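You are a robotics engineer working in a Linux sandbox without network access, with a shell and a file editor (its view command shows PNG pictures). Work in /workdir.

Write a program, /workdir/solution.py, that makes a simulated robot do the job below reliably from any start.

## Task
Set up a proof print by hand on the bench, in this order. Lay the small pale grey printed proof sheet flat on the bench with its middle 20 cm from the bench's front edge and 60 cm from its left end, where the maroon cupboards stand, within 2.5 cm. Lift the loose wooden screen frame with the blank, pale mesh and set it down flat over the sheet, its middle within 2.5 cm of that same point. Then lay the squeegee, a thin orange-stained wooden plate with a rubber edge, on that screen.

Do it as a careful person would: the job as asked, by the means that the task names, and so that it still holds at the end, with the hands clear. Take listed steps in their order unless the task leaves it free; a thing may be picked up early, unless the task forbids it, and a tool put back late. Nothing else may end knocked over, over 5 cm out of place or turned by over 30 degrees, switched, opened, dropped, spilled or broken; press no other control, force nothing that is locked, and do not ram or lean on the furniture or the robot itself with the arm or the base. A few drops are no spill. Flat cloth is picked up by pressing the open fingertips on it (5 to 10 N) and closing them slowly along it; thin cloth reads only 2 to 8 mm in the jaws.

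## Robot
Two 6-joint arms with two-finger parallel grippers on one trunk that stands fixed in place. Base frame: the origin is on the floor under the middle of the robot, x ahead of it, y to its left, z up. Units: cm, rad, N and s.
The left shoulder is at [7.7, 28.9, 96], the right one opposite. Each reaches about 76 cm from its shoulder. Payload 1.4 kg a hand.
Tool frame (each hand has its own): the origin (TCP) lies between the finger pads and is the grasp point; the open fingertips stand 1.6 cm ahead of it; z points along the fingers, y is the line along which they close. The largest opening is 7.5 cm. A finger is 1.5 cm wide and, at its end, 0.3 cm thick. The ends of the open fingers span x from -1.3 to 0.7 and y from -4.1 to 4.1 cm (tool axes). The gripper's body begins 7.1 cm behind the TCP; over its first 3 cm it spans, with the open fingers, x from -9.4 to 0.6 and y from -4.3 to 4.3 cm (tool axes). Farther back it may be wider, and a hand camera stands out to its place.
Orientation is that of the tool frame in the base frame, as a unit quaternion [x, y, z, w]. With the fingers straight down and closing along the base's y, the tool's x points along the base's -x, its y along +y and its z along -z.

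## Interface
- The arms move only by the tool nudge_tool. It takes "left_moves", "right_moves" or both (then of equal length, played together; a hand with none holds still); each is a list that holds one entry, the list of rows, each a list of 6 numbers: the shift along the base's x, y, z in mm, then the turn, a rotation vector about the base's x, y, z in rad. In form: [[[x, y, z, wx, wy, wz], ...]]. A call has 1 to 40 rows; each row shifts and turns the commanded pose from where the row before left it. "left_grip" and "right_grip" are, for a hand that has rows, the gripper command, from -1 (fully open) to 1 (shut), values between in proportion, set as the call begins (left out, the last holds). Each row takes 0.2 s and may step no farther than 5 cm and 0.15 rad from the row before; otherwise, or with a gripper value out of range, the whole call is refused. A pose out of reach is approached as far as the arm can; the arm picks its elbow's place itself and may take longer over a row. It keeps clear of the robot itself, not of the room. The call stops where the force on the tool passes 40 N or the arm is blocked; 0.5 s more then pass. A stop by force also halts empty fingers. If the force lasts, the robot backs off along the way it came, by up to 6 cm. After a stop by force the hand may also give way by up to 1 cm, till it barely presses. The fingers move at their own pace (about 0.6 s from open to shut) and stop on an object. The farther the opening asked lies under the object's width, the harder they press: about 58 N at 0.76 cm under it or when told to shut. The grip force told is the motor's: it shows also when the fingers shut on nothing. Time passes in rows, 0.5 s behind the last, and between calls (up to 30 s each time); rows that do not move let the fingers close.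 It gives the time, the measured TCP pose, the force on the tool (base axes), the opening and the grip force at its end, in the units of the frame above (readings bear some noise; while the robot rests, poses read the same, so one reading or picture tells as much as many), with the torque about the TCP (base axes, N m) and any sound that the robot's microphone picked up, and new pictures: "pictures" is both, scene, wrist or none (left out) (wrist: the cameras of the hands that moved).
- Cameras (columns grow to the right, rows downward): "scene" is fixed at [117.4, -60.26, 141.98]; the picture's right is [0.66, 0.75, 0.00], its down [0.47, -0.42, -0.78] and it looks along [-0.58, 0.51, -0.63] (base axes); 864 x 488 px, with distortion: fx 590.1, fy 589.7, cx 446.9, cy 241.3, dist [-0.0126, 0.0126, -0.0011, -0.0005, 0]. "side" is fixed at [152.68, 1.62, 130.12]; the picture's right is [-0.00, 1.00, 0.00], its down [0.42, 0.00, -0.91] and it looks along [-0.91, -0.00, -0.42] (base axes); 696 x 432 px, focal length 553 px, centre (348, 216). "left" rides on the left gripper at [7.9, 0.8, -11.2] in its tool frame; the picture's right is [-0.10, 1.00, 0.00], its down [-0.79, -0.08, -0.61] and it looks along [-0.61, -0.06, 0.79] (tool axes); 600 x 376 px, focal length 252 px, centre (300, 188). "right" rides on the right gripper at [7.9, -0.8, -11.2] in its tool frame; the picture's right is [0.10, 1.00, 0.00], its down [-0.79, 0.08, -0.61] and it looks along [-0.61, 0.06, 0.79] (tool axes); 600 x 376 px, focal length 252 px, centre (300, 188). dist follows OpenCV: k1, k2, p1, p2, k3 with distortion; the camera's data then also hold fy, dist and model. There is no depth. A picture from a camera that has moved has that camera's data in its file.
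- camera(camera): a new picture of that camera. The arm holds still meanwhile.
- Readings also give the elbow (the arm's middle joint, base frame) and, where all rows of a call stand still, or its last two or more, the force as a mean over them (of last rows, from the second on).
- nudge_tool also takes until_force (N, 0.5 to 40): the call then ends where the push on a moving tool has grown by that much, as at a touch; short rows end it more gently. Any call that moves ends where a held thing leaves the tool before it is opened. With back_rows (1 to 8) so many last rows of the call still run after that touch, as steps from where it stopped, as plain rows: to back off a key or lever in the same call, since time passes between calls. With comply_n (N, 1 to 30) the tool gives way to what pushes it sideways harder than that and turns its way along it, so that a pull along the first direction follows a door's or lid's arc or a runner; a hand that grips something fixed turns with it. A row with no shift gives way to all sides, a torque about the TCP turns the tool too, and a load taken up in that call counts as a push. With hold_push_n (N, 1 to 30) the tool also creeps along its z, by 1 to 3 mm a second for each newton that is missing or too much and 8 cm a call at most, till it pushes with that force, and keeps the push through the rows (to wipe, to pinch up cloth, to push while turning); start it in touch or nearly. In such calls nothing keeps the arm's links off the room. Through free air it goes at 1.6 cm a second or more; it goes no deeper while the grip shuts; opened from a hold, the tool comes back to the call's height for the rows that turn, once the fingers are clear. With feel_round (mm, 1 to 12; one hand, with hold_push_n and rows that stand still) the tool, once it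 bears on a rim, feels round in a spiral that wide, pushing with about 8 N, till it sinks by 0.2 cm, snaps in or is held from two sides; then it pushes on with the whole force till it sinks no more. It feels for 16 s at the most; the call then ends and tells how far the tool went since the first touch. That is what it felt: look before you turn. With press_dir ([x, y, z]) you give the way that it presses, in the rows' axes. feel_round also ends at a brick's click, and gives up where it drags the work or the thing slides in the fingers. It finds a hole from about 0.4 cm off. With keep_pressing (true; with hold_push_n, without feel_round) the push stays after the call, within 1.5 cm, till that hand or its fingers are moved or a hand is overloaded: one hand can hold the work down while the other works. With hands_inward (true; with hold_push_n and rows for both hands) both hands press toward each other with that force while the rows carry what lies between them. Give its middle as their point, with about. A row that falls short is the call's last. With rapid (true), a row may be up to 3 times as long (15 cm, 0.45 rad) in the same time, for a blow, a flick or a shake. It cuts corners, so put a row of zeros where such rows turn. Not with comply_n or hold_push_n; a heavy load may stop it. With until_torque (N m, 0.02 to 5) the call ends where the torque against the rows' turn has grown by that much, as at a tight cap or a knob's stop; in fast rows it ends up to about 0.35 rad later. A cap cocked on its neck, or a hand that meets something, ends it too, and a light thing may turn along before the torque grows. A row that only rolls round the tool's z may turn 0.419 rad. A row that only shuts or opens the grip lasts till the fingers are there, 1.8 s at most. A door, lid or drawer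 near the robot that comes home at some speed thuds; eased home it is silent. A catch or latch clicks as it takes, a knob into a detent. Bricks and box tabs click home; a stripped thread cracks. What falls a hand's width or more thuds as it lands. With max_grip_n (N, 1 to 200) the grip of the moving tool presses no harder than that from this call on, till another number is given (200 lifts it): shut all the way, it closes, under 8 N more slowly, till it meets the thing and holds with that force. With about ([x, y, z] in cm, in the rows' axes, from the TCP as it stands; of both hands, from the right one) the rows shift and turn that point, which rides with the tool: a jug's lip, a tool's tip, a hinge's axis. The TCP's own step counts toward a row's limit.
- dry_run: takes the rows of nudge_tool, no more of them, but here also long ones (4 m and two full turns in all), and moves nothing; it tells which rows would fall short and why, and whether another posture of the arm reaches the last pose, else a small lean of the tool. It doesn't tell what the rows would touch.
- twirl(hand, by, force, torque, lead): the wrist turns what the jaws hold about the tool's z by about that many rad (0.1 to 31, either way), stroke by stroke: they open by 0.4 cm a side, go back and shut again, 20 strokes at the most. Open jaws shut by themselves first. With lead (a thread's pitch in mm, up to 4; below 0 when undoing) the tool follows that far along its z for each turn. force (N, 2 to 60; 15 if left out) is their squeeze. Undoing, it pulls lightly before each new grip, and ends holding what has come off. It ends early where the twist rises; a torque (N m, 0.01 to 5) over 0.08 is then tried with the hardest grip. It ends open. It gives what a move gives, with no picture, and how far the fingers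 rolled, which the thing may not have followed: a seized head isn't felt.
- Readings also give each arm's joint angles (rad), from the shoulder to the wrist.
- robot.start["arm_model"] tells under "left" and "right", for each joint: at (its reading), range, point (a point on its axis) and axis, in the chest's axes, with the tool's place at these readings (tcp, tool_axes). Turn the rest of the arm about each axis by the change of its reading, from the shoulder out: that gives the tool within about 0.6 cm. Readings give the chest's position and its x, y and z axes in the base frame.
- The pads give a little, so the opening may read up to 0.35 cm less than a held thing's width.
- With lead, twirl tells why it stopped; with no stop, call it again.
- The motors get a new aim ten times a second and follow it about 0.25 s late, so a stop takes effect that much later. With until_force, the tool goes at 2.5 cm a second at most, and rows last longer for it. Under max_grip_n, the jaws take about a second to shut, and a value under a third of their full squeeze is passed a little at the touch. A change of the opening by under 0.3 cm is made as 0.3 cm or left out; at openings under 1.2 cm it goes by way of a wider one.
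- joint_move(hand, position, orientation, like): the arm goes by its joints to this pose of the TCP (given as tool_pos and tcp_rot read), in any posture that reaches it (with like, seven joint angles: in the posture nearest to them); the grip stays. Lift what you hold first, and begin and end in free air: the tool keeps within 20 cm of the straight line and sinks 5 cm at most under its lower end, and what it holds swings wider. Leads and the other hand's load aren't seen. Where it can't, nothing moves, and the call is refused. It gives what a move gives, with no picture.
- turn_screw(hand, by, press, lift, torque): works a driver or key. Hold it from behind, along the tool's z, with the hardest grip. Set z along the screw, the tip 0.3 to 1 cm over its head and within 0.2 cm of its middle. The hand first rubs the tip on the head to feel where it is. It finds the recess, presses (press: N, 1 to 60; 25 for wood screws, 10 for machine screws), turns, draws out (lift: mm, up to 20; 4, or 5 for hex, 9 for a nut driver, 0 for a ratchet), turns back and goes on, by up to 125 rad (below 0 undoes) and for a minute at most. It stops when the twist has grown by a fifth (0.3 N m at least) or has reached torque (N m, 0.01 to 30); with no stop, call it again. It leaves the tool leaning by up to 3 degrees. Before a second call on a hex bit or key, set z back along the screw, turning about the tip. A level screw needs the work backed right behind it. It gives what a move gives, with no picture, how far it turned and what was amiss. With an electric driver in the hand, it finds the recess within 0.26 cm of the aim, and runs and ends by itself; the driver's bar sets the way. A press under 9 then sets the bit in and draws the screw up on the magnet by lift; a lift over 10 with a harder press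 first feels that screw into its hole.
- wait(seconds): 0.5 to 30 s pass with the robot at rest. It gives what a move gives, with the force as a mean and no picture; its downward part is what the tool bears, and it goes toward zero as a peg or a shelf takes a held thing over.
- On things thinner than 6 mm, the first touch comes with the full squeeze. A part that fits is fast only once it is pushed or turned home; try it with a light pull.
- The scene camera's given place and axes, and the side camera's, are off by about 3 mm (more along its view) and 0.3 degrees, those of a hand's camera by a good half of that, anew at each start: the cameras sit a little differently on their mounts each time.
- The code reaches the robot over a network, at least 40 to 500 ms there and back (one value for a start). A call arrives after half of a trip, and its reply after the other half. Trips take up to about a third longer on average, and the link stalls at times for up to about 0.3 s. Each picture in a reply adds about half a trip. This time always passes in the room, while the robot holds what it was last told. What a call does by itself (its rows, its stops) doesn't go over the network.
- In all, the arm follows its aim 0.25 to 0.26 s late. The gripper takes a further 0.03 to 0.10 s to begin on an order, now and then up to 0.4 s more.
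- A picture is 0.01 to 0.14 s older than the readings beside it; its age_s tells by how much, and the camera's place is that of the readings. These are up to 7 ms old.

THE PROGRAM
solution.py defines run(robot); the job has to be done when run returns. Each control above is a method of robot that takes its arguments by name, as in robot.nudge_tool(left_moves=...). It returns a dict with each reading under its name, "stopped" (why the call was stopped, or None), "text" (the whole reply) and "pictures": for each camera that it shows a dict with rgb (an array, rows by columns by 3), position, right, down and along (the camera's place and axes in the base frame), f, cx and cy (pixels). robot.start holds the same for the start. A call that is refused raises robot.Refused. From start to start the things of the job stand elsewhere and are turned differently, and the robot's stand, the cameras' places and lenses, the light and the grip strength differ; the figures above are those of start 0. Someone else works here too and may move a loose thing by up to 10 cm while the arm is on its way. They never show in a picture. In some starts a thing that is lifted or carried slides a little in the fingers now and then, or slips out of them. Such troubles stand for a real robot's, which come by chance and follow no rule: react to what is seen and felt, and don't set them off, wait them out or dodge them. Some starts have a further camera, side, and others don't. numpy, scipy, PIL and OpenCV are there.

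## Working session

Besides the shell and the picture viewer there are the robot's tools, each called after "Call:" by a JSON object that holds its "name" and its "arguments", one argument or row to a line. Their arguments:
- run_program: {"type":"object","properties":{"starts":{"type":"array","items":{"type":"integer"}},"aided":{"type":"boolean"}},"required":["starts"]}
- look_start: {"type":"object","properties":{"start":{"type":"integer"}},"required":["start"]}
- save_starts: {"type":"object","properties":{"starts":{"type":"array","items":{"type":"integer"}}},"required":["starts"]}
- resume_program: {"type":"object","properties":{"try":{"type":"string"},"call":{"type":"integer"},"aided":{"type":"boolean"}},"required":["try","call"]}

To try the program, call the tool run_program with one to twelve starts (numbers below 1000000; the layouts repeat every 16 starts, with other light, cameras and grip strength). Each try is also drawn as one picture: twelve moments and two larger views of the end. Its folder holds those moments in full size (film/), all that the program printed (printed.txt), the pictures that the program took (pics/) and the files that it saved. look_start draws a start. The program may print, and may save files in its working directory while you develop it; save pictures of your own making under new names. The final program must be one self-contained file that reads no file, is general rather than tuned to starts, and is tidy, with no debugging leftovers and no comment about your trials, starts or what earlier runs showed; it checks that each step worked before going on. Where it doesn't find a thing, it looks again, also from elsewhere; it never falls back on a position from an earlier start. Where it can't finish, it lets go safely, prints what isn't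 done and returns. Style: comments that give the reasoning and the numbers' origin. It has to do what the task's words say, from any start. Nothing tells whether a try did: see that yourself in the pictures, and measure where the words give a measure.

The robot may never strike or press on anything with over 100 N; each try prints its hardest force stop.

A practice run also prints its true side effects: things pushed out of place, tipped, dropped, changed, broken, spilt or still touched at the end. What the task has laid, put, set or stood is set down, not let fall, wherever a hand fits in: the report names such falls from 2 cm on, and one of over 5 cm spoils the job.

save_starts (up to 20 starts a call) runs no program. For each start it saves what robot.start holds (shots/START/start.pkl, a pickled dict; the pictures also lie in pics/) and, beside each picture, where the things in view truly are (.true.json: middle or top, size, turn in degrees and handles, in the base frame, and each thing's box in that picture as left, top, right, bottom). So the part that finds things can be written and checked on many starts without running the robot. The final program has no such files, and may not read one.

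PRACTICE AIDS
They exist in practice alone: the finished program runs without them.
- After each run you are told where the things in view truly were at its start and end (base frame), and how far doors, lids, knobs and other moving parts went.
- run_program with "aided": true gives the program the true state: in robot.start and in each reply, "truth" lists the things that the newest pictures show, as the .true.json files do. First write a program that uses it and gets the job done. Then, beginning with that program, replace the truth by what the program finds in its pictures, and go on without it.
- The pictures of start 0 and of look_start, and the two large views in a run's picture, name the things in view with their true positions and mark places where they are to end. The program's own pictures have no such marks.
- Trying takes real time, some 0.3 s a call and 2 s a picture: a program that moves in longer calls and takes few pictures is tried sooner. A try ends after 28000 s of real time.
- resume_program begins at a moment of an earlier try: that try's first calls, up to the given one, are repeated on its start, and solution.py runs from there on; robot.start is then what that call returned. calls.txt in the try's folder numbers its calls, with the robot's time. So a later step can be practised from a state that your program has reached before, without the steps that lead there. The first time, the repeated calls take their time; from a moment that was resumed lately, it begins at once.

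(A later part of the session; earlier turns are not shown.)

```bash
cd /workdir/runs; cat > ../dev/lg.sh <<'EOF'
#!/bin/sh
# lg.sh run from-pattern nlines things
awk -v p="$2" '$0~p{f=1} f' /workdir/runs/$1/log.txt | head -$3 | python3 -c "
import sys,re
keep='${4:-sq bl}'.split()
for l in sys.stdin:
    if 'LOOK' in l:
        m=re.match(r'\s*(LOOK \d+) (.*) (\[[01, ]+\]) (\[\[.*)',l)
        print(' ',m[1],' | '.join(p.strip() for p in m[2].split('|') if p.strip()[:2] in keep),m[3],m[4])
    else: print(re.sub(r' +',' ',re.sub(r' z=\[[^]]*\]| q3=\S+','',l.rstrip())))
"
EOF
chmod +x ../dev/lg.sh; ../dev/lg.sh 011_start102 'STEP draw' 48; echo; ../dev/lg.sh 011_start105 'STEP draw' 26
```

```text
STEP draw_squeegee_out 1.0
 54.5 l d=[-5.3 12. 1.8] a=18.8 -> p=[45.35 34.87 90.6 ] aim-p=[ 0.1 -0.3 0.8] F=[-2.9, -0.6, -0.4] w=3.97
  LOOK 10 bl+0.87 [53.2 35.8 77. ]0 | sq+0.99 [51.  34.8 79.8]0 [1, 1] [[-0.0, -0.4, -0.1, 0.8, 0.6, -5.3]]
 56.6 l d=[12.3 0.3 -6.6] a=1.3 -> p=[57.31 35.1 84.37] aim-p=[ 0.3 -0.6 0.6] F=[-13.8, -1.0, -1.6] w=3.97
  LOOK 11 bl+0.77 [53.  35.8 77. ]0 | sq+0.97 [53.9 35.8 79.8]2 [1, 1] [[-0.1, -0.1, -0.1, 0.7, 0.7, -5.3]]
 58.6 l d=[-0.9 0. 3.4] a=0.0 -> p=[56. 35.22 86.32] aim-p=[ 0.5 -0.4 2. ] F=[0.1, 0.3, -3.9] w=3.97
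  LOOK 12 bl+0.78 [53.  35.8 77. ]0 | sq+0.96 [53.9 35.8 79.8]2 [1, 1] [[-0.1, -0.1, -0.2, 0.5, 0.8, -5.3]]
STEP draw_squeegee_out -1.9
 60.5 l d=[-7.8 0.6 4. ] a=11.7 -> p=[48.5 35.4 91.12] aim-p=[ 0.2 -0. 1.1] F=[8.0, 1.5, 1.5] w=3.97
 61.2 l d=[-0.3 0.4 -0.9] a=1.1 -> p=[48.04 35.6 90.24] aim-p=[0.4 0.1 1. ] F=[6.6, 0.6, 0.5] w=3.97
  LOOK 13 bl+0.83 [53.  35.9 77. ]0 | sq+0.98 [53.8 35.9 79.8]2 [1, 1] [[-0.1, -0.4, -0.1, 1.6, 0.9, -5.3]]
 63.3 l d=[12.1 0.6 -6.2] a=0.9 -> p=[60.13 36.28 84.66] aim-p=[ 0.4 -0.2 0.6] F=[-13.8, -1.3, -1.4] w=3.97
 64.0 l d=[ 0.1 -0.4 -0.5] a=1.1 -> p=[60.27 35.94 84.22] aim-p=[ 0.3 -0.3 0.5] F=[-8.8, -0.8, -0.8] w=3.97
  LOOK 14 bl+0.81 [53.  35.8 77. ]0 | sq+0.98 [53.9 35.8 79.8]2 [1, 1] [[-0.2, -0.0, -0.2, 1.7, 0.9, -5.1]]
 66.0 l d=[-0. -0.4 -2.9] a=0.6 -> p=[60.38 36.05 81.43] aim-p=[-0.2 -0.2 -0.2] F=[6.5, 1.5, 0.6] w=3.97
 66.7 l d=[-0.2 -0.2 -0.2] a=0.4 -> p=[60.04 35.86 80.82] aim-p=[ 0. -0.2 0.1] F=[2.8, 0.7, 1.2] w=3.97
 67.5 l d=[ 0.2 -0. 0.4] a=0.4 -> p=[60.03 35.77 80.84] aim-p=[ 0.2 -0.1 0.5] F=[-11.2, -0.6, -1.0] w=3.97
 70.5 l d=[-5.9 0. 0.4] a=0.4 -> p=[54.75 35.49 81.24] aim-p=[-0.4 0.2 0.5] F=[5.5, -0.3, -1.1] w=3.97
 71.4 l d=[-0.6 0.3 -0. ] a=0.6 -> p=[54.3 35.67 81.32] aim-p=[-0.5 0.3 0.3] F=[5.7, 0.1, 0.5] w=3.97
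 72.6 l d=[ 1.2 -0.3 0.2] a=0.6 -> p=[55.01 35.55 81.82] aim-p=[-0. 0.1 0. ] F=[-6.2, -1.1, -0.3] w=3.97
 74.0 l d=[0. 0. 4.] a=0.0 -> p=[54.58 35.57 84.6 ] aim-p=[0.4 0.1 1.2] F=[0.1, 0.2, -2.3] w=3.97
 75.5 l d=[-10.4 0.2 6.6] a=0.7 -> p=[44.94 35.57 92.01] aim-p=[-0.3 0.3 0.4] F=[4.0, -0.6, -0.1] w=3.97
  LOOK 15 bl+0.92 [53.1 35.8 77. ]0 | sq+1.00 [49.8 35.8 79.8]0 [1, 1] [[-0.0, -0.3, -0.1, 1.8, 0.7, -5.3]]
STEP carry_squeegee 2.2
 78.8 l d=[-3.2 0.6 -3.3] a=63.6 -> p=[41.59 36.18 88.82] aim-p=[-0. -0.1 0.4] F=[3.5, 0.3, 1.3] w=4.47
 80.6 l d=[ 0.3 -0.3 -7. ] a=33.6 -> p=[41.99 35.78 82.15] aim-p=[-0.1 -0. 0.1] F=[0.5, 2.1, 4.8] w=4.47
  LOOK 16 bl+0.94 [53.2 35.7 77. ]0 | sq+0.96 [49.9 35.8 79.8]0 [1, 1] [[0.0, -0.7, -0.3, 4.2, 0.5, -2.6]]
 81.9 l d=[ 1.3 0.3 -0.8] a=2.6 -> p=[43.38 35.49 81.26] aim-p=[-0.1 0.2 -0. ] F=[-1.1, -1.3, 4.9] w=4.47
 83.8 l d=[ 2.6 0.2 -1.4] a=0.1 -> p=[45.95 35.91 80.01] aim-p=[-0.1 0. -0.2] F=[-1.8, 0.4, 2.4] w=4.47
 87.2 l d=[0 0 0] a=0.0 -> p=[46.37 35.94 80.56] aim-p=[-0.5 0. -0.7] F=[-0.4, 0.2, -0.6] w=2.49
 89.2 l d=[0 0 0] a=0.0 -> p=[46.78 36.07 80.52] aim-p=[-0.9 -0.1 -0.7] F=[-1.7, 0.8, 7.9] w=2.32 push
 90.7 l d=[0 0 0] a=0.0 -> p=[46.3 35.88 79.32] aim-p=[-0.4 0.1 0.5] F=[-0.8, 0.2, 1.6] w=4.84
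 92.3 l d=[-3.2 0. 1.5] a=0.0 -> p=[42.79 35.88 79.45] aim-p=[-0.1 0.1 1.9] F=[1.6, -1.7, -4.8] w=4.81
 93.7 l d=[0. 0. 7.6] a=0.0 -> p=[42.73 35.84 87.33] aim-p=[-0. 0.1 1.5] F=[2.7, 0.1, -3.0] w=4.81
  LOOK 17 bl+0.95 [53.3 35.7 77. ]0 | sq+0.97 [49.9 35.8 79.8]1 [1, 1] [[0.0, -0.8, -0.3, 4.2, 0.3, -3.1]]
STEP carry_squeegee 2.4
 95.7 l d=[-0.7 -0. 1.5] a=33.3 -> p=[41.82 35.72 88.57] aim-p=[0.2 0.1 1.8] F=[-0.2, 1.0, -0.6] w=4.41
 97.6 l d=[ 0.2 0. -6.7] a=33.2 -> p=[42.37 35.72 82.35] aim-p=[-0.2 0.2 1.3] F=[1.8, 1.2, -4.7] w=4.41
 98.3 l d=[-0.4 0. -0.5] a=1.5 -> p=[41.99 35.74 81.9 ] aim-p=[-0.2 0.1 1.2] F=[0.2, 0.8, 3.8] w=4.41
  LOOK 18 bl+0.93 [53.4 35.7 77. ]0 | sq+0.97 [49.9 35.8 79.8]1 [1, 1] [[0.1, -0.8, -0.3, 4.2, 0.4, -2.9]]
 99.5 l d=[ 1.4 -0. -0.7] a=0.2 -> p=[43.1 35.63 81.1 ] aim-p=[0.1 0.2 1.2] F=[-0.6, 0.0, 3.7] w=4.41
 101.5 l d=[ 3. 0.1 -1.3] a=0.4 -> p=[46.26 35.9 80.14] aim-p=[-0.1 0.1 1. ] F=[-1.6, -0.1, 2.3] w=4.41
 102.3 l d=[-0.2 -0.1 -0.3] a=0.8 -> p=[46.17 35.77 79.65] aim-p=[-0.1 0.1 1.2] F=[-0.1, -1.0, -2.6] w=4.41
 105.4 l d=[0 0 0] a=0.0 -> p=[46.72 35.85 80.82] aim-p=[-0.7 -0. -0. ] F=[-0.4, -0.1, 0.7] w=2.38
 107.4 l d=[0 0 0] a=0.0 -> p=[46.87 35.83 80.63] aim-p=[-0.8 0. 0.2] F=[-2.4, 0.3, 6.3] w=2.35 push
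 109.0 l d=[0 0 0] a=0.0 -> p=[46.31 35.66 79.34] aim-p=[-0.3 0.2 1.5] F=[-1.9, -0.2, 3.8] w=4.87
 110.5 l d=[-3.2 -0. 1.5] a=0.0 -> p=[42.73 35.64 79.5 ] aim-p=[0.1 0.2 2.8] F=[2.0, -0.5, -6.1] w=4.87
 111.7 l d=[0. 0. 7.5] a=0.0 -> p=[42.91 35.68 87.05] aim-p=[-0. 0.1 2.7] F=[2.5, -1.4, -4.5] w=4.87

STEP draw_squeegee_out 1.0
 89.4 l d=[-5.6 12.1 1.2] a=1.4 -> p=[50.42 40.02 90.33] aim-p=[-0.1 -0.3 1.1] F=[8.3, 0.8, 1.2] w=3.98
  LOOK 13 sq+0.99 [56.2 39.9 79.8]0 | bl+0.95 [58.4 40.9 77. ]0 [1, 1] [[0.1, -0.3, -0.4, -2.5, 2.7, 2.4]]
 92.4 l d=[12. 0.1 -6.3] a=0.5 -> p=[62.06 40.04 85.07] aim-p=[ 0.2 -0.5 0.2] F=[-13.4, -1.3, -0.6] w=3.98
 93.4 l d=[ 0.2 -0.1 -0.9] a=0.9 -> p=[62.3 39.86 84.05] aim-p=[ 0.1 -0.4 0.4] F=[-6.8, -0.3, 0.1] w=3.98
  LOOK 14 sq+0.97 [59.2 40.9 79.8]2 | bl+0.90 [58.3 40.9 77. ]0 [1, 1] [[0.1, -0.1, -0.5, -2.4, 2.8, 2.4]]
 96.4 l d=[-1.7 0. 3. ] a=0.0 -> p=[60.65 40.06 85.87] aim-p=[ 0. -0.4 1.4] F=[6.8, 0.6, -1.4] w=3.98
 97.4 l d=[0. 0. 1.1] a=0.0 -> p=[60.25 39.84 86.57] aim-p=[ 0.4 -0.2 1.9] F=[-2.6, -0.3, -2.4] w=3.98
  LOOK 15 sq+0.99 [59.2 40.9 79.8]2 | bl+0.90 [58.3 40.9 77. ]0 [1, 1] [[0.1, -0.2, -0.5, -2.3, 2.9, 2.4]]
STEP draw_squeegee_out -2.0
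 100.0 l d=[-7. 1.1 3.6] a=7.0 -> p=[53.45 40.89 90.78] aim-p=[ 0.2 -0.2 1.3] F=[6.7, 1.8, 0.6] w=3.98
  LOOK 16 sq+1.00 [59.2 40.9 79.8]2 | bl+0.89 [58.3 40.9 77. ]0 [1, 1] [[0.2, -0.4, -0.5, -2.7, 2.8, 2.2]]
 103.0 l d=[11.7 0.2 -6.6] a=0.4 -> p=[65.27 41.06 85.25] aim-p=[ 0.2 -0.4 0.2] F=[-13.9, -2.0, -1.0] w=3.98
 104.0 l d=[-0. -0.2 -1.1] a=2.2 -> p=[65.23 41.05 84.1 ] aim-p=[ 0.2 -0.5 0.2] F=[-14.7, -3.8, 0.8] w=3.98
  LOOK 17 sq+0.95 [59.2 40.9 79.8]2 | bl+0.89 [58.3 40.9 77. ]0 [1, 1] [[0.1, -0.0, -0.6, -2.6, 2.8, 2.2]]
 106.9 l d=[ 0.1 -0.5 -2.9] a=0.4 -> p=[65.49 40.88 81.67] aim-p=[-0.3 0. -0.5] F=[-0.2, 0.2, 1.3] w=3.98
 108.0 l d=[-0.3 0. -0.5] a=0.4 -> p=[65.03 40.82 80.52] aim-p=[-0. 0.1 0.1] F=[2.6, 0.3, 3.0] w=3.98
 109.0 l d=[0.2 0.1 0.6] a=0.4 -> p=[65.1 40.81 80.78] aim-p=[0.1 0.1 0.5] F=[4.4, 1.3, -0.6] w=3.98
 112.2 l d=[-6. 0.1 0.4] a=0.5 -> p=[59.88 40.72 81.31] aim-p=[-0.7 0.3 0.4] F=[7.1, 0.2, -0.3] w=3.98
 113.4 l d=[-0.8 0.2 -0.1] a=0.9 -> p=[59.42 40.78 81.33] aim-p=[-0.9 0.4 0.2] F=[4.0, 0.0, -0.1] w=3.98
 114.6 l d=[-0.3 0.1 -0.2] a=1.2 -> p=[59.23 40.85 81.34] aim-p=[-1.1 0.5 0. ] F=[0.4, -0.6, -3.6] w=3.98
 116.3 l d=[ 1.8 -0.5 0.5] a=1.9 -> p=[59.86 40.76 81.71] aim-p=[0.1 0.1 0.1] F=[-9.9, -1.2, 0.6] w=3.98
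 117.9 l d=[0. 0. 4.] a=0.0 -> p=[59.69 40.62 84.23] aim-p=[0.2 0.2 1.6] F=[5.2, 0.8, -3.7] w=3.98
 119.9 l d=[-10.6 0.3 6.9] a=1.0 -> p=[49.65 40.82 91.96] aim-p=[-0.3 0.3 0.8] F=[7.3, 1.9, -0.3] w=3.98
  LOOK 18 sq+1.00 [55.  41.  79.8]0 | bl+0.87 [58.1 40.8 77. ]0 [1, 1] [[0.2, -0.4, -0.5, -2.7, 2.7, 2.2]]
STEP carry_squeegee 2.1
```

```bash
cd /workdir/runs; ../dev/lg.sh 011_start106 'STEP draw' 12; echo; ../dev/lg.sh 011_start106 'STEP slide' 14 "sh be"; grep -h LOOK 011_start106/log.txt | grep -o 'sh[+-][^|]*' | cut -c1-32 | uniq; for s in 100 101 104; do echo $s; grep -E 'LOOK|STEP' 011_start$s/log.txt | sed -e 's/.*\(fr[+-][^|]*\).*/\1/' | cut -c1-60| awk '/set_frame/{f=1} /draw/{f=0} f'; done
```

```text
STEP draw_squeegee_out 1.0
 73.9 r d=[-21.4 -40.9 11.5] a=28.6 -> p=[ 27.05 -36.07 100.31] aim-p=[ 0.2 -0.2 1. ] F=[1.5, 1.3, -3.0] w=7.47
 76.5 l d=[ 18.5 -0.1 -10. ] a=12.9 -> p=[44.85 39.99 90.74] aim-p=[ 0.5 -0.3 2.2] F=[-5.4, -0.3, -1.6] w=4.0
  LOOK 11 sq+0.97 [50.9 39.7 79.9]0 | bl+0.88 [53.1 40.7 77. ]0 [1, 1] [[-0.1, 0.2, 0.1, -1.1, -1.5, 1.7]]
 79.2 l d=[12.6 -0.5 -6.8] a=0.9 -> p=[57.67 39.73 84.53] aim-p=[ 0.1 -0.3 1.8] F=[-9.1, -1.7, -1.0] w=4.0
 80.2 l d=[-0.4 -0. -0.3] a=1.0 -> p=[57.57 39.7 84.31] aim-p=[-0.2 -0.3 1.7] F=[-0.1, 1.3, 0.8] w=4.0
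  LOOK 12 sq+0.97 [51.  39.7 79.9]0 | bl+0.81 [53.  40.7 77. ]0 [1, 1] [[0.0, 0.2, 0.1, -1.2, -1.3, 1.4]]
 82.7 l d=[-0.3 0. -3.1] a=0.5 -> p=[57.32 39.65 81.64] aim-p=[ 0.1 0.1 -0.5] F=[0.0, 0.5, 2.0] w=4.0
 83.7 l d=[ 0.1 0.1 -0.5] a=0.3 -> p=[57.11 39.62 80.67] aim-p=[0.3 0.2 0.1] F=[-4.2, -0.7, 1.0] w=4.0
 84.6 l d=[0.3 0.1 0.5] a=0.8 -> p=[57.19 39.64 80.73] aim-p=[0.5 0.2 0.5] F=[-4.3, -1.1, -0.5] w=4.0
 85.6 l d=[-0.5 -0.2 -0.5] a=1.3 -> p=[57.12 39.58 80.63] aim-p=[0.1 0.1 0.1] F=[-5.7, -0.2, 1.8] w=4.0
 87.3 l d=[-1.1 0. 3.3] a=0.0 -> p=[55.88 39.39 82.81] aim-p=[0.2 0.3 1.2] F=[7.2, 1.9, -1.5] w=4.0

STEP slide_sheet
 7.9 r d=[ -3.6 -17.9 -2.4] a=3.5 -> p=[ 26.81 -36.13 100.17] aim-p=[ 0.1 -0. 0.2] F=[1.9, 0.6, 1.4] w=7.5
 11.2 l d=[ 13.5 -19. -19.4] a=6.2 -> p=[42.18 25.54 85.78] aim-p=[ 0.4 -0.2 -0.2] F=[-6.5, 2.0, 0.7] w=2.94
  LOOK 2 be+0.97 [35.  75.8 75. ]0 | sh+1.00 [45.  25.6 75.1]7 [1, 1] [[-0.1, -0.2, -0.0, -0.8, -1.8, 1.9]]
 13.6 l d=[ 0.4 0.2 -8.1] a=0.9 -> p=[42.98 25.05 78.02] aim-p=[-0.2 -0. -0.6] F=[-1.1, 0.6, 2.3] w=2.94
 14.6 l d=[-0.6 0.2 -0.3] a=0.8 -> p=[42.45 25.18 77.62] aim-p=[-0.2 0. -0.5] F=[1.2, -0.3, 1.1] w=2.94
 16.7 l d=[0 0 0] a=0.0 -> p=[42.48 25.15 76.6 ] aim-p=[-0.2 0.1 0.5] F=[-0.5, 0.8, 5.2] w=2.94 push
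 22.3 l d=[10. -9.9 0. ] a=0.0 -> p=[52.38 15.78 76.64] aim-p=[-0.1 -0.5 0.5] F=[-9.8, 4.1, 5.9] w=2.94 push
 24.2 l d=[0.7 0. 5. ] a=0.0 -> p=[52.8 15.57 79.58] aim-p=[ 0.2 -0.2 2.6] F=[-2.1, 0.8, -0.9] w=2.94
 25.8 l d=[-4.3 -0.2 8.1] a=0.9 -> p=[48.77 15.4 87.37] aim-p=[-0.1 -0.3 2.9] F=[9.3, -2.0, 0.4] w=2.94
  LOOK 3 be+1.00 [35.  75.8 75. ]0 | sh+0.96 [55.  16.6 75.1]8 [1, 1] [[0.1, -0.1, -0.1, -0.7, -1.2, 1.8]]
STEP set_frame
 29.4 l d=[-22. 24.5 12.7] a=1.5 -> p=[ 26.79 39.88 100.2 ] aim-p=[ 0.1 -0.2 2.7] F=[0.0, -1.5, -3.5] w=7.5
 32.2 r d=[ 20.2 -0.4 -13.6] a=26.3 -> p=[ 47.18 -36.65 86.92] aim-p=[ 0. 0.1 -0.1] F=[-3.3, 0.5, 1.5] w=7.5
sh+1.00 [45.1 25.7 75.1]7 
sh+1.00 [45.  25.6 75.1]7 
sh+0.96 [55.  16.6 75.1]8 
sh+1.00 [55.  16.6 75.1]7 
sh-0.00 [55.  16.6 75.1]7 
sh-0.40 [55.  16.6 75.1]7 
sh-0.00 [55.  16.6 75.1]7 
100
STEP set_frame
fr+1.00 [ 60.5 -11.5  76.6]0 
fr+0.97 [ 60.2 -12.1  79.6][-2. -1. -0.] 
fr+0.89 [55.5 -1.4 78.9][-1. -1. -0.] 
fr+0.89 [55.4 -1.  77.8]0 
fr+0.90 [55.2 -1.  76.5]0 
fr+0.96 [55.3 -1.  76.6]0 
STEP set_frame
fr+0.92 [55.3 -1.  76.6]0 
fr+0.97 [55.2 -0.7 79.9][ 2. -1. -0.] 
fr+0.93 [55.3 -1.  79.2]0 
fr+0.94 [55.4 20.4 78.9][-1. -1. -0.] 
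fr+0.94 [55.3 20.9 78.2][ 0. -0.  0.] 
fr+0.96 [55.2 21.  76.6]0 
fr+0.94 [55.2 21.  76.6]0 
101
STEP set_frame
fr+0.98 [ 55.9 -25.9  76.6]0 
fr+0.84 [ 56.  -26.2  80.1][-1. -1. -0.] 
fr+0.82 [ 55.8 -25.8  79.3]0 
fr+0.97 [ 60.2 -11.1  78.3][-1.  1.  1.] 
fr+0.97 [ 60.1 -10.3  77.3]0 
fr+0.94 [ 60.2 -10.2  76.6]0 
fr+0.99 [ 60.2 -10.2  76.6]0 
STEP set_frame
fr+0.99 [ 60.2 -10.2  76.6]0 
fr+0.97 [59.2 -9.4 78.7][ 2.  1. -1.] 
fr+0.93 [ 60.4 -10.2  79.2][ 0. -1.  0.] 
fr+0.86 [60.1  9.8 80.3][-3.  1. -0.] 
fr+0.83 [60.1 11.9 77.6][0. 0. 0.] 
fr+0.81 [60.4 11.7 77.1][-0. -0.  1.] 
fr+1.00 [60.2 12.2 76.6]1 
104
STEP set_frame
fr+1.00 [ 58.7 -24.   76.6]0 
fr+0.88 [ 58.4 -24.5  79.8][-1.  0. -0.] 
fr+0.88 [ 58.6 -23.8  79.1][ 0.  0. -0.] 
fr+0.99 [60.  -6.8 78.4][-2.  0.  1.] 
fr+0.98 [60.1 -5.9 77.7][-0.  0. -1.] 
fr+0.97 [60.1 -5.7 76.8]0 
fr+0.98 [60.  -5.7 76.6]0 
STEP set_frame
fr+0.99 [60.  -5.7 76.6]0 
fr+0.99 [59.  -4.6 78.8][ 3.  1. -1.] 
fr+1.00 [60.  -5.9 79.6][-0. -0. -1.] 
fr+0.97 [60.  15.3 79.7][-2.  0. -0.] 
fr+0.87 [59.7 16.3 77.7][ 0.  0. -0.] 
fr+0.88 [60.1 16.3 76.9]0 
fr+1.00 [60.  16.4 76.6]0 
```

```bash
cd /workdir/runs; ../dev/lg.sh 011_start106 'STEP set_frame' 36 "fr"
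```

```text
STEP set_frame
 29.4 l d=[-22. 24.5 12.7] a=1.5 -> p=[ 26.79 39.88 100.2 ] aim-p=[ 0.1 -0.2 2.7] F=[0.0, -1.5, -3.5] w=7.5
 32.2 r d=[ 20.2 -0.4 -13.6] a=26.3 -> p=[ 47.18 -36.65 86.92] aim-p=[ 0. 0.1 -0.1] F=[-3.3, 0.5, 1.5] w=7.5
  LOOK 4 fr+0.99 [ 54.  -25.   76.6]0 [1, 1] [[0.0, 0.1, -0.4, -0.1, 2.5, -1.7]]
 34.3 r d=[ 3.4 -0.3 -5.7] a=2.1 -> p=[ 49.89 -36.4 81.17] aim-p=[ 0.2 -0. -0.2] F=[-5.7, 0.9, 0.6] w=7.5
 35.9 r d=[ 0.2 -0.1 -3.6] a=0.8 -> p=[ 50.45 -36.61 77.9 ] aim-p=[-0.2 0. -0.5] F=[-0.4, -0.4, 1.9] w=7.5
 36.8 r d=[-0.4 0.1 -0.3] a=0.7 -> p=[ 50.29 -36.59 77.66] aim-p=[-0.4 0.1 -0.6] F=[0.7, -0.3, 1.4] w=7.5
 39.3 r d=[0 0 0] a=0.0 -> p=[ 50.25 -36.6 77.64] aim-p=[0. 0. 0.] F=[0.7, -0.6, 1.9] w=2.98
 40.9 r d=[0. 0. 4.] a=0.0 -> p=[ 48.35 -36.64 78.99] aim-p=[1.9 0.1 2.7] F=[1.6, -0.1, -6.9] w=2.98
 42.4 r d=[1.9 0. 2.7] a=4.5 -> p=[ 49.05 -36.93 80.45] aim-p=[3.1 0.4 3.9] F=[-4.8, 0.2, -5.8] w=2.98
 43.6 r d=[1.2 0.3 1.2] a=3.9 -> p=[ 50.22 -36.88 81.41] aim-p=[3.2 0.7 4.1] F=[1.6, -0.7, -6.6] w=2.98
  LOOK 5 fr+0.84 [ 54.  -25.6  80.1][-2. -1. -0.] [1, 0] [[0.0, 0.1, -0.4, -0.1, 2.5, -1.7]]
 45.5 r d=[ 0.1 0.5 -1.2] a=1.9 -> p=[ 50.37 -36.4 81.28] aim-p=[3.2 0.6 3. ] F=[-4.2, 1.4, -3.7] w=2.98
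 46.7 r d=[-0. -0. -1.1] a=1.3 -> p=[ 50.53 -36.34 80.15] aim-p=[3. 0.6 3. ] F=[-8.4, 1.3, -3.4] w=2.98
  LOOK 6 fr+0.86 [ 54.3 -25.   79.3][ 0. -0.  0.] [1, 0] [[0.0, 0.1, -0.4, -0.1, 2.5, -1.7]]
 53.8 r d=[ 0.7 40.8 -0.2] a=0.3 -> p=[52.05 3.14 79.6 ] aim-p=[2.2 1.9 3.4] F=[-6.9, -7.8, -2.6] w=2.98
 55.0 r d=[-0.8 1.3 0.4] a=3.2 -> p=[51.16 4.24 79.7 ] aim-p=[2.3 2. 3.7] F=[-8.2, -9.0, -4.9] w=2.98
  LOOK 7 fr+0.93 [55.2 14.5 77.7][-3.  1.  0.] [1, 1] [[0.2, -1.0, -0.6, -2.8, 0.7, -1.3]]
 56.9 r d=[-0.2 1.2 -0.6] a=3.3 -> p=[50.92 3.93 78.71] aim-p=[2.5 2.3 3.9] F=[0.6, 1.4, -3.8] w=2.98
 57.8 r d=[0.2 0.3 0.2] a=1.3 -> p=[51.01 4.22 78.74] aim-p=[2.6 2.3 4. ] F=[6.1, 4.8, -4.5] w=2.98
  LOOK 8 fr+0.97 [54.9 15.6 77.5][-0.  1.  0.] [1, 1] [[0.2, -1.1, -0.6, -3.0, 1.0, -1.3]]
 60.0 r d=[ 0.1 0.1 -1. ] a=0.7 -> p=[51.18 4.2 77.91] aim-p=[2.5 2.4 3.8] F=[-6.3, -6.8, -0.8] w=2.98
 63.1 r d=[-2.5 -2.4 -4.5] a=10.0 -> p=[51.07 4.19 77.59] aim-p=[ 0.1 0. -0.4] F=[-4.3, -5.2, 3.6] w=2.98
  LOOK 9 fr+0.78 [55.1 16.2 76.1][0. 1. 1.] [1, 0] [[0.2, -1.1, -0.6, -3.0, 1.0, -1.3]]
 65.8 r d=[0 0 0] a=0.0 -> p=[50.94 4.19 77.11] aim-p=[0.2 0. 0.1] F=[-2.7, -2.9, 0.9] w=6.97
 67.5 r d=[0. 0. 5.] a=0.0 -> p=[50.74 4.02 80.38] aim-p=[0.4 0.2 1.8] F=[-0.1, -0.5, -1.7] w=6.97
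 68.7 r d=[0.2 0.2 1.7] a=1.1 -> p=[50.96 4.19 82.08] aim-p=[0.4 0.2 1.9] F=[0.4, -0.3, -2.1] w=6.97
 70.0 r d=[-3. 0. 6.] a=0.3 -> p=[48.13 4.67 88.68] aim-p=[ 0.2 -0.3 1.3] F=[3.3, 3.6, -1.0] w=6.97
  LOOK 10 fr+0.98 [55.1 15.9 76.6]0 [1, 1] [[0.5, -0.8, -0.7, -2.5, 0.6, -1.6]]
STEP draw_squeegee_out 1.0
 73.9 r d=[-21.4 -40.9 11.5] a=28.6 -> p=[ 27.05 -36.07 100.31] aim-p=[ 0.2 -0.2 1. ] F=[1.5, 1.3, -3.0] w=7.47
 76.5 l d=[ 18.5 -0.1 -10. ] a=12.9 -> p=[44.85 39.99 90.74] aim-p=[ 0.5 -0.3 2.2] F=[-5.4, -0.3, -1.6] w=4.0
  LOOK 11 fr+0.98 [55.  15.8 76.6]0 [1, 1] [[-0.1, 0.2, 0.1, -1.1, -1.5, 1.7]]
 79.2 l d=[12.6 -0.5 -6.8] a=0.9 -> p=[57.67 39.73 84.53] aim-p=[ 0.1 -0.3 1.8] F=[-9.1, -1.7, -1.0] w=4.0
 80.2 l d=[-0.4 -0. -0.3] a=1.0 -> p=[57.57 39.7 84.31] aim-p=[-0.2 -0.3 1.7] F=[-0.1, 1.3, 0.8] w=4.0
  LOOK 12 fr+1.00 [55.  15.8 76.6]0 [1, 1] [[0.0, 0.2, 0.1, -1.2, -1.3, 1.4]]
```

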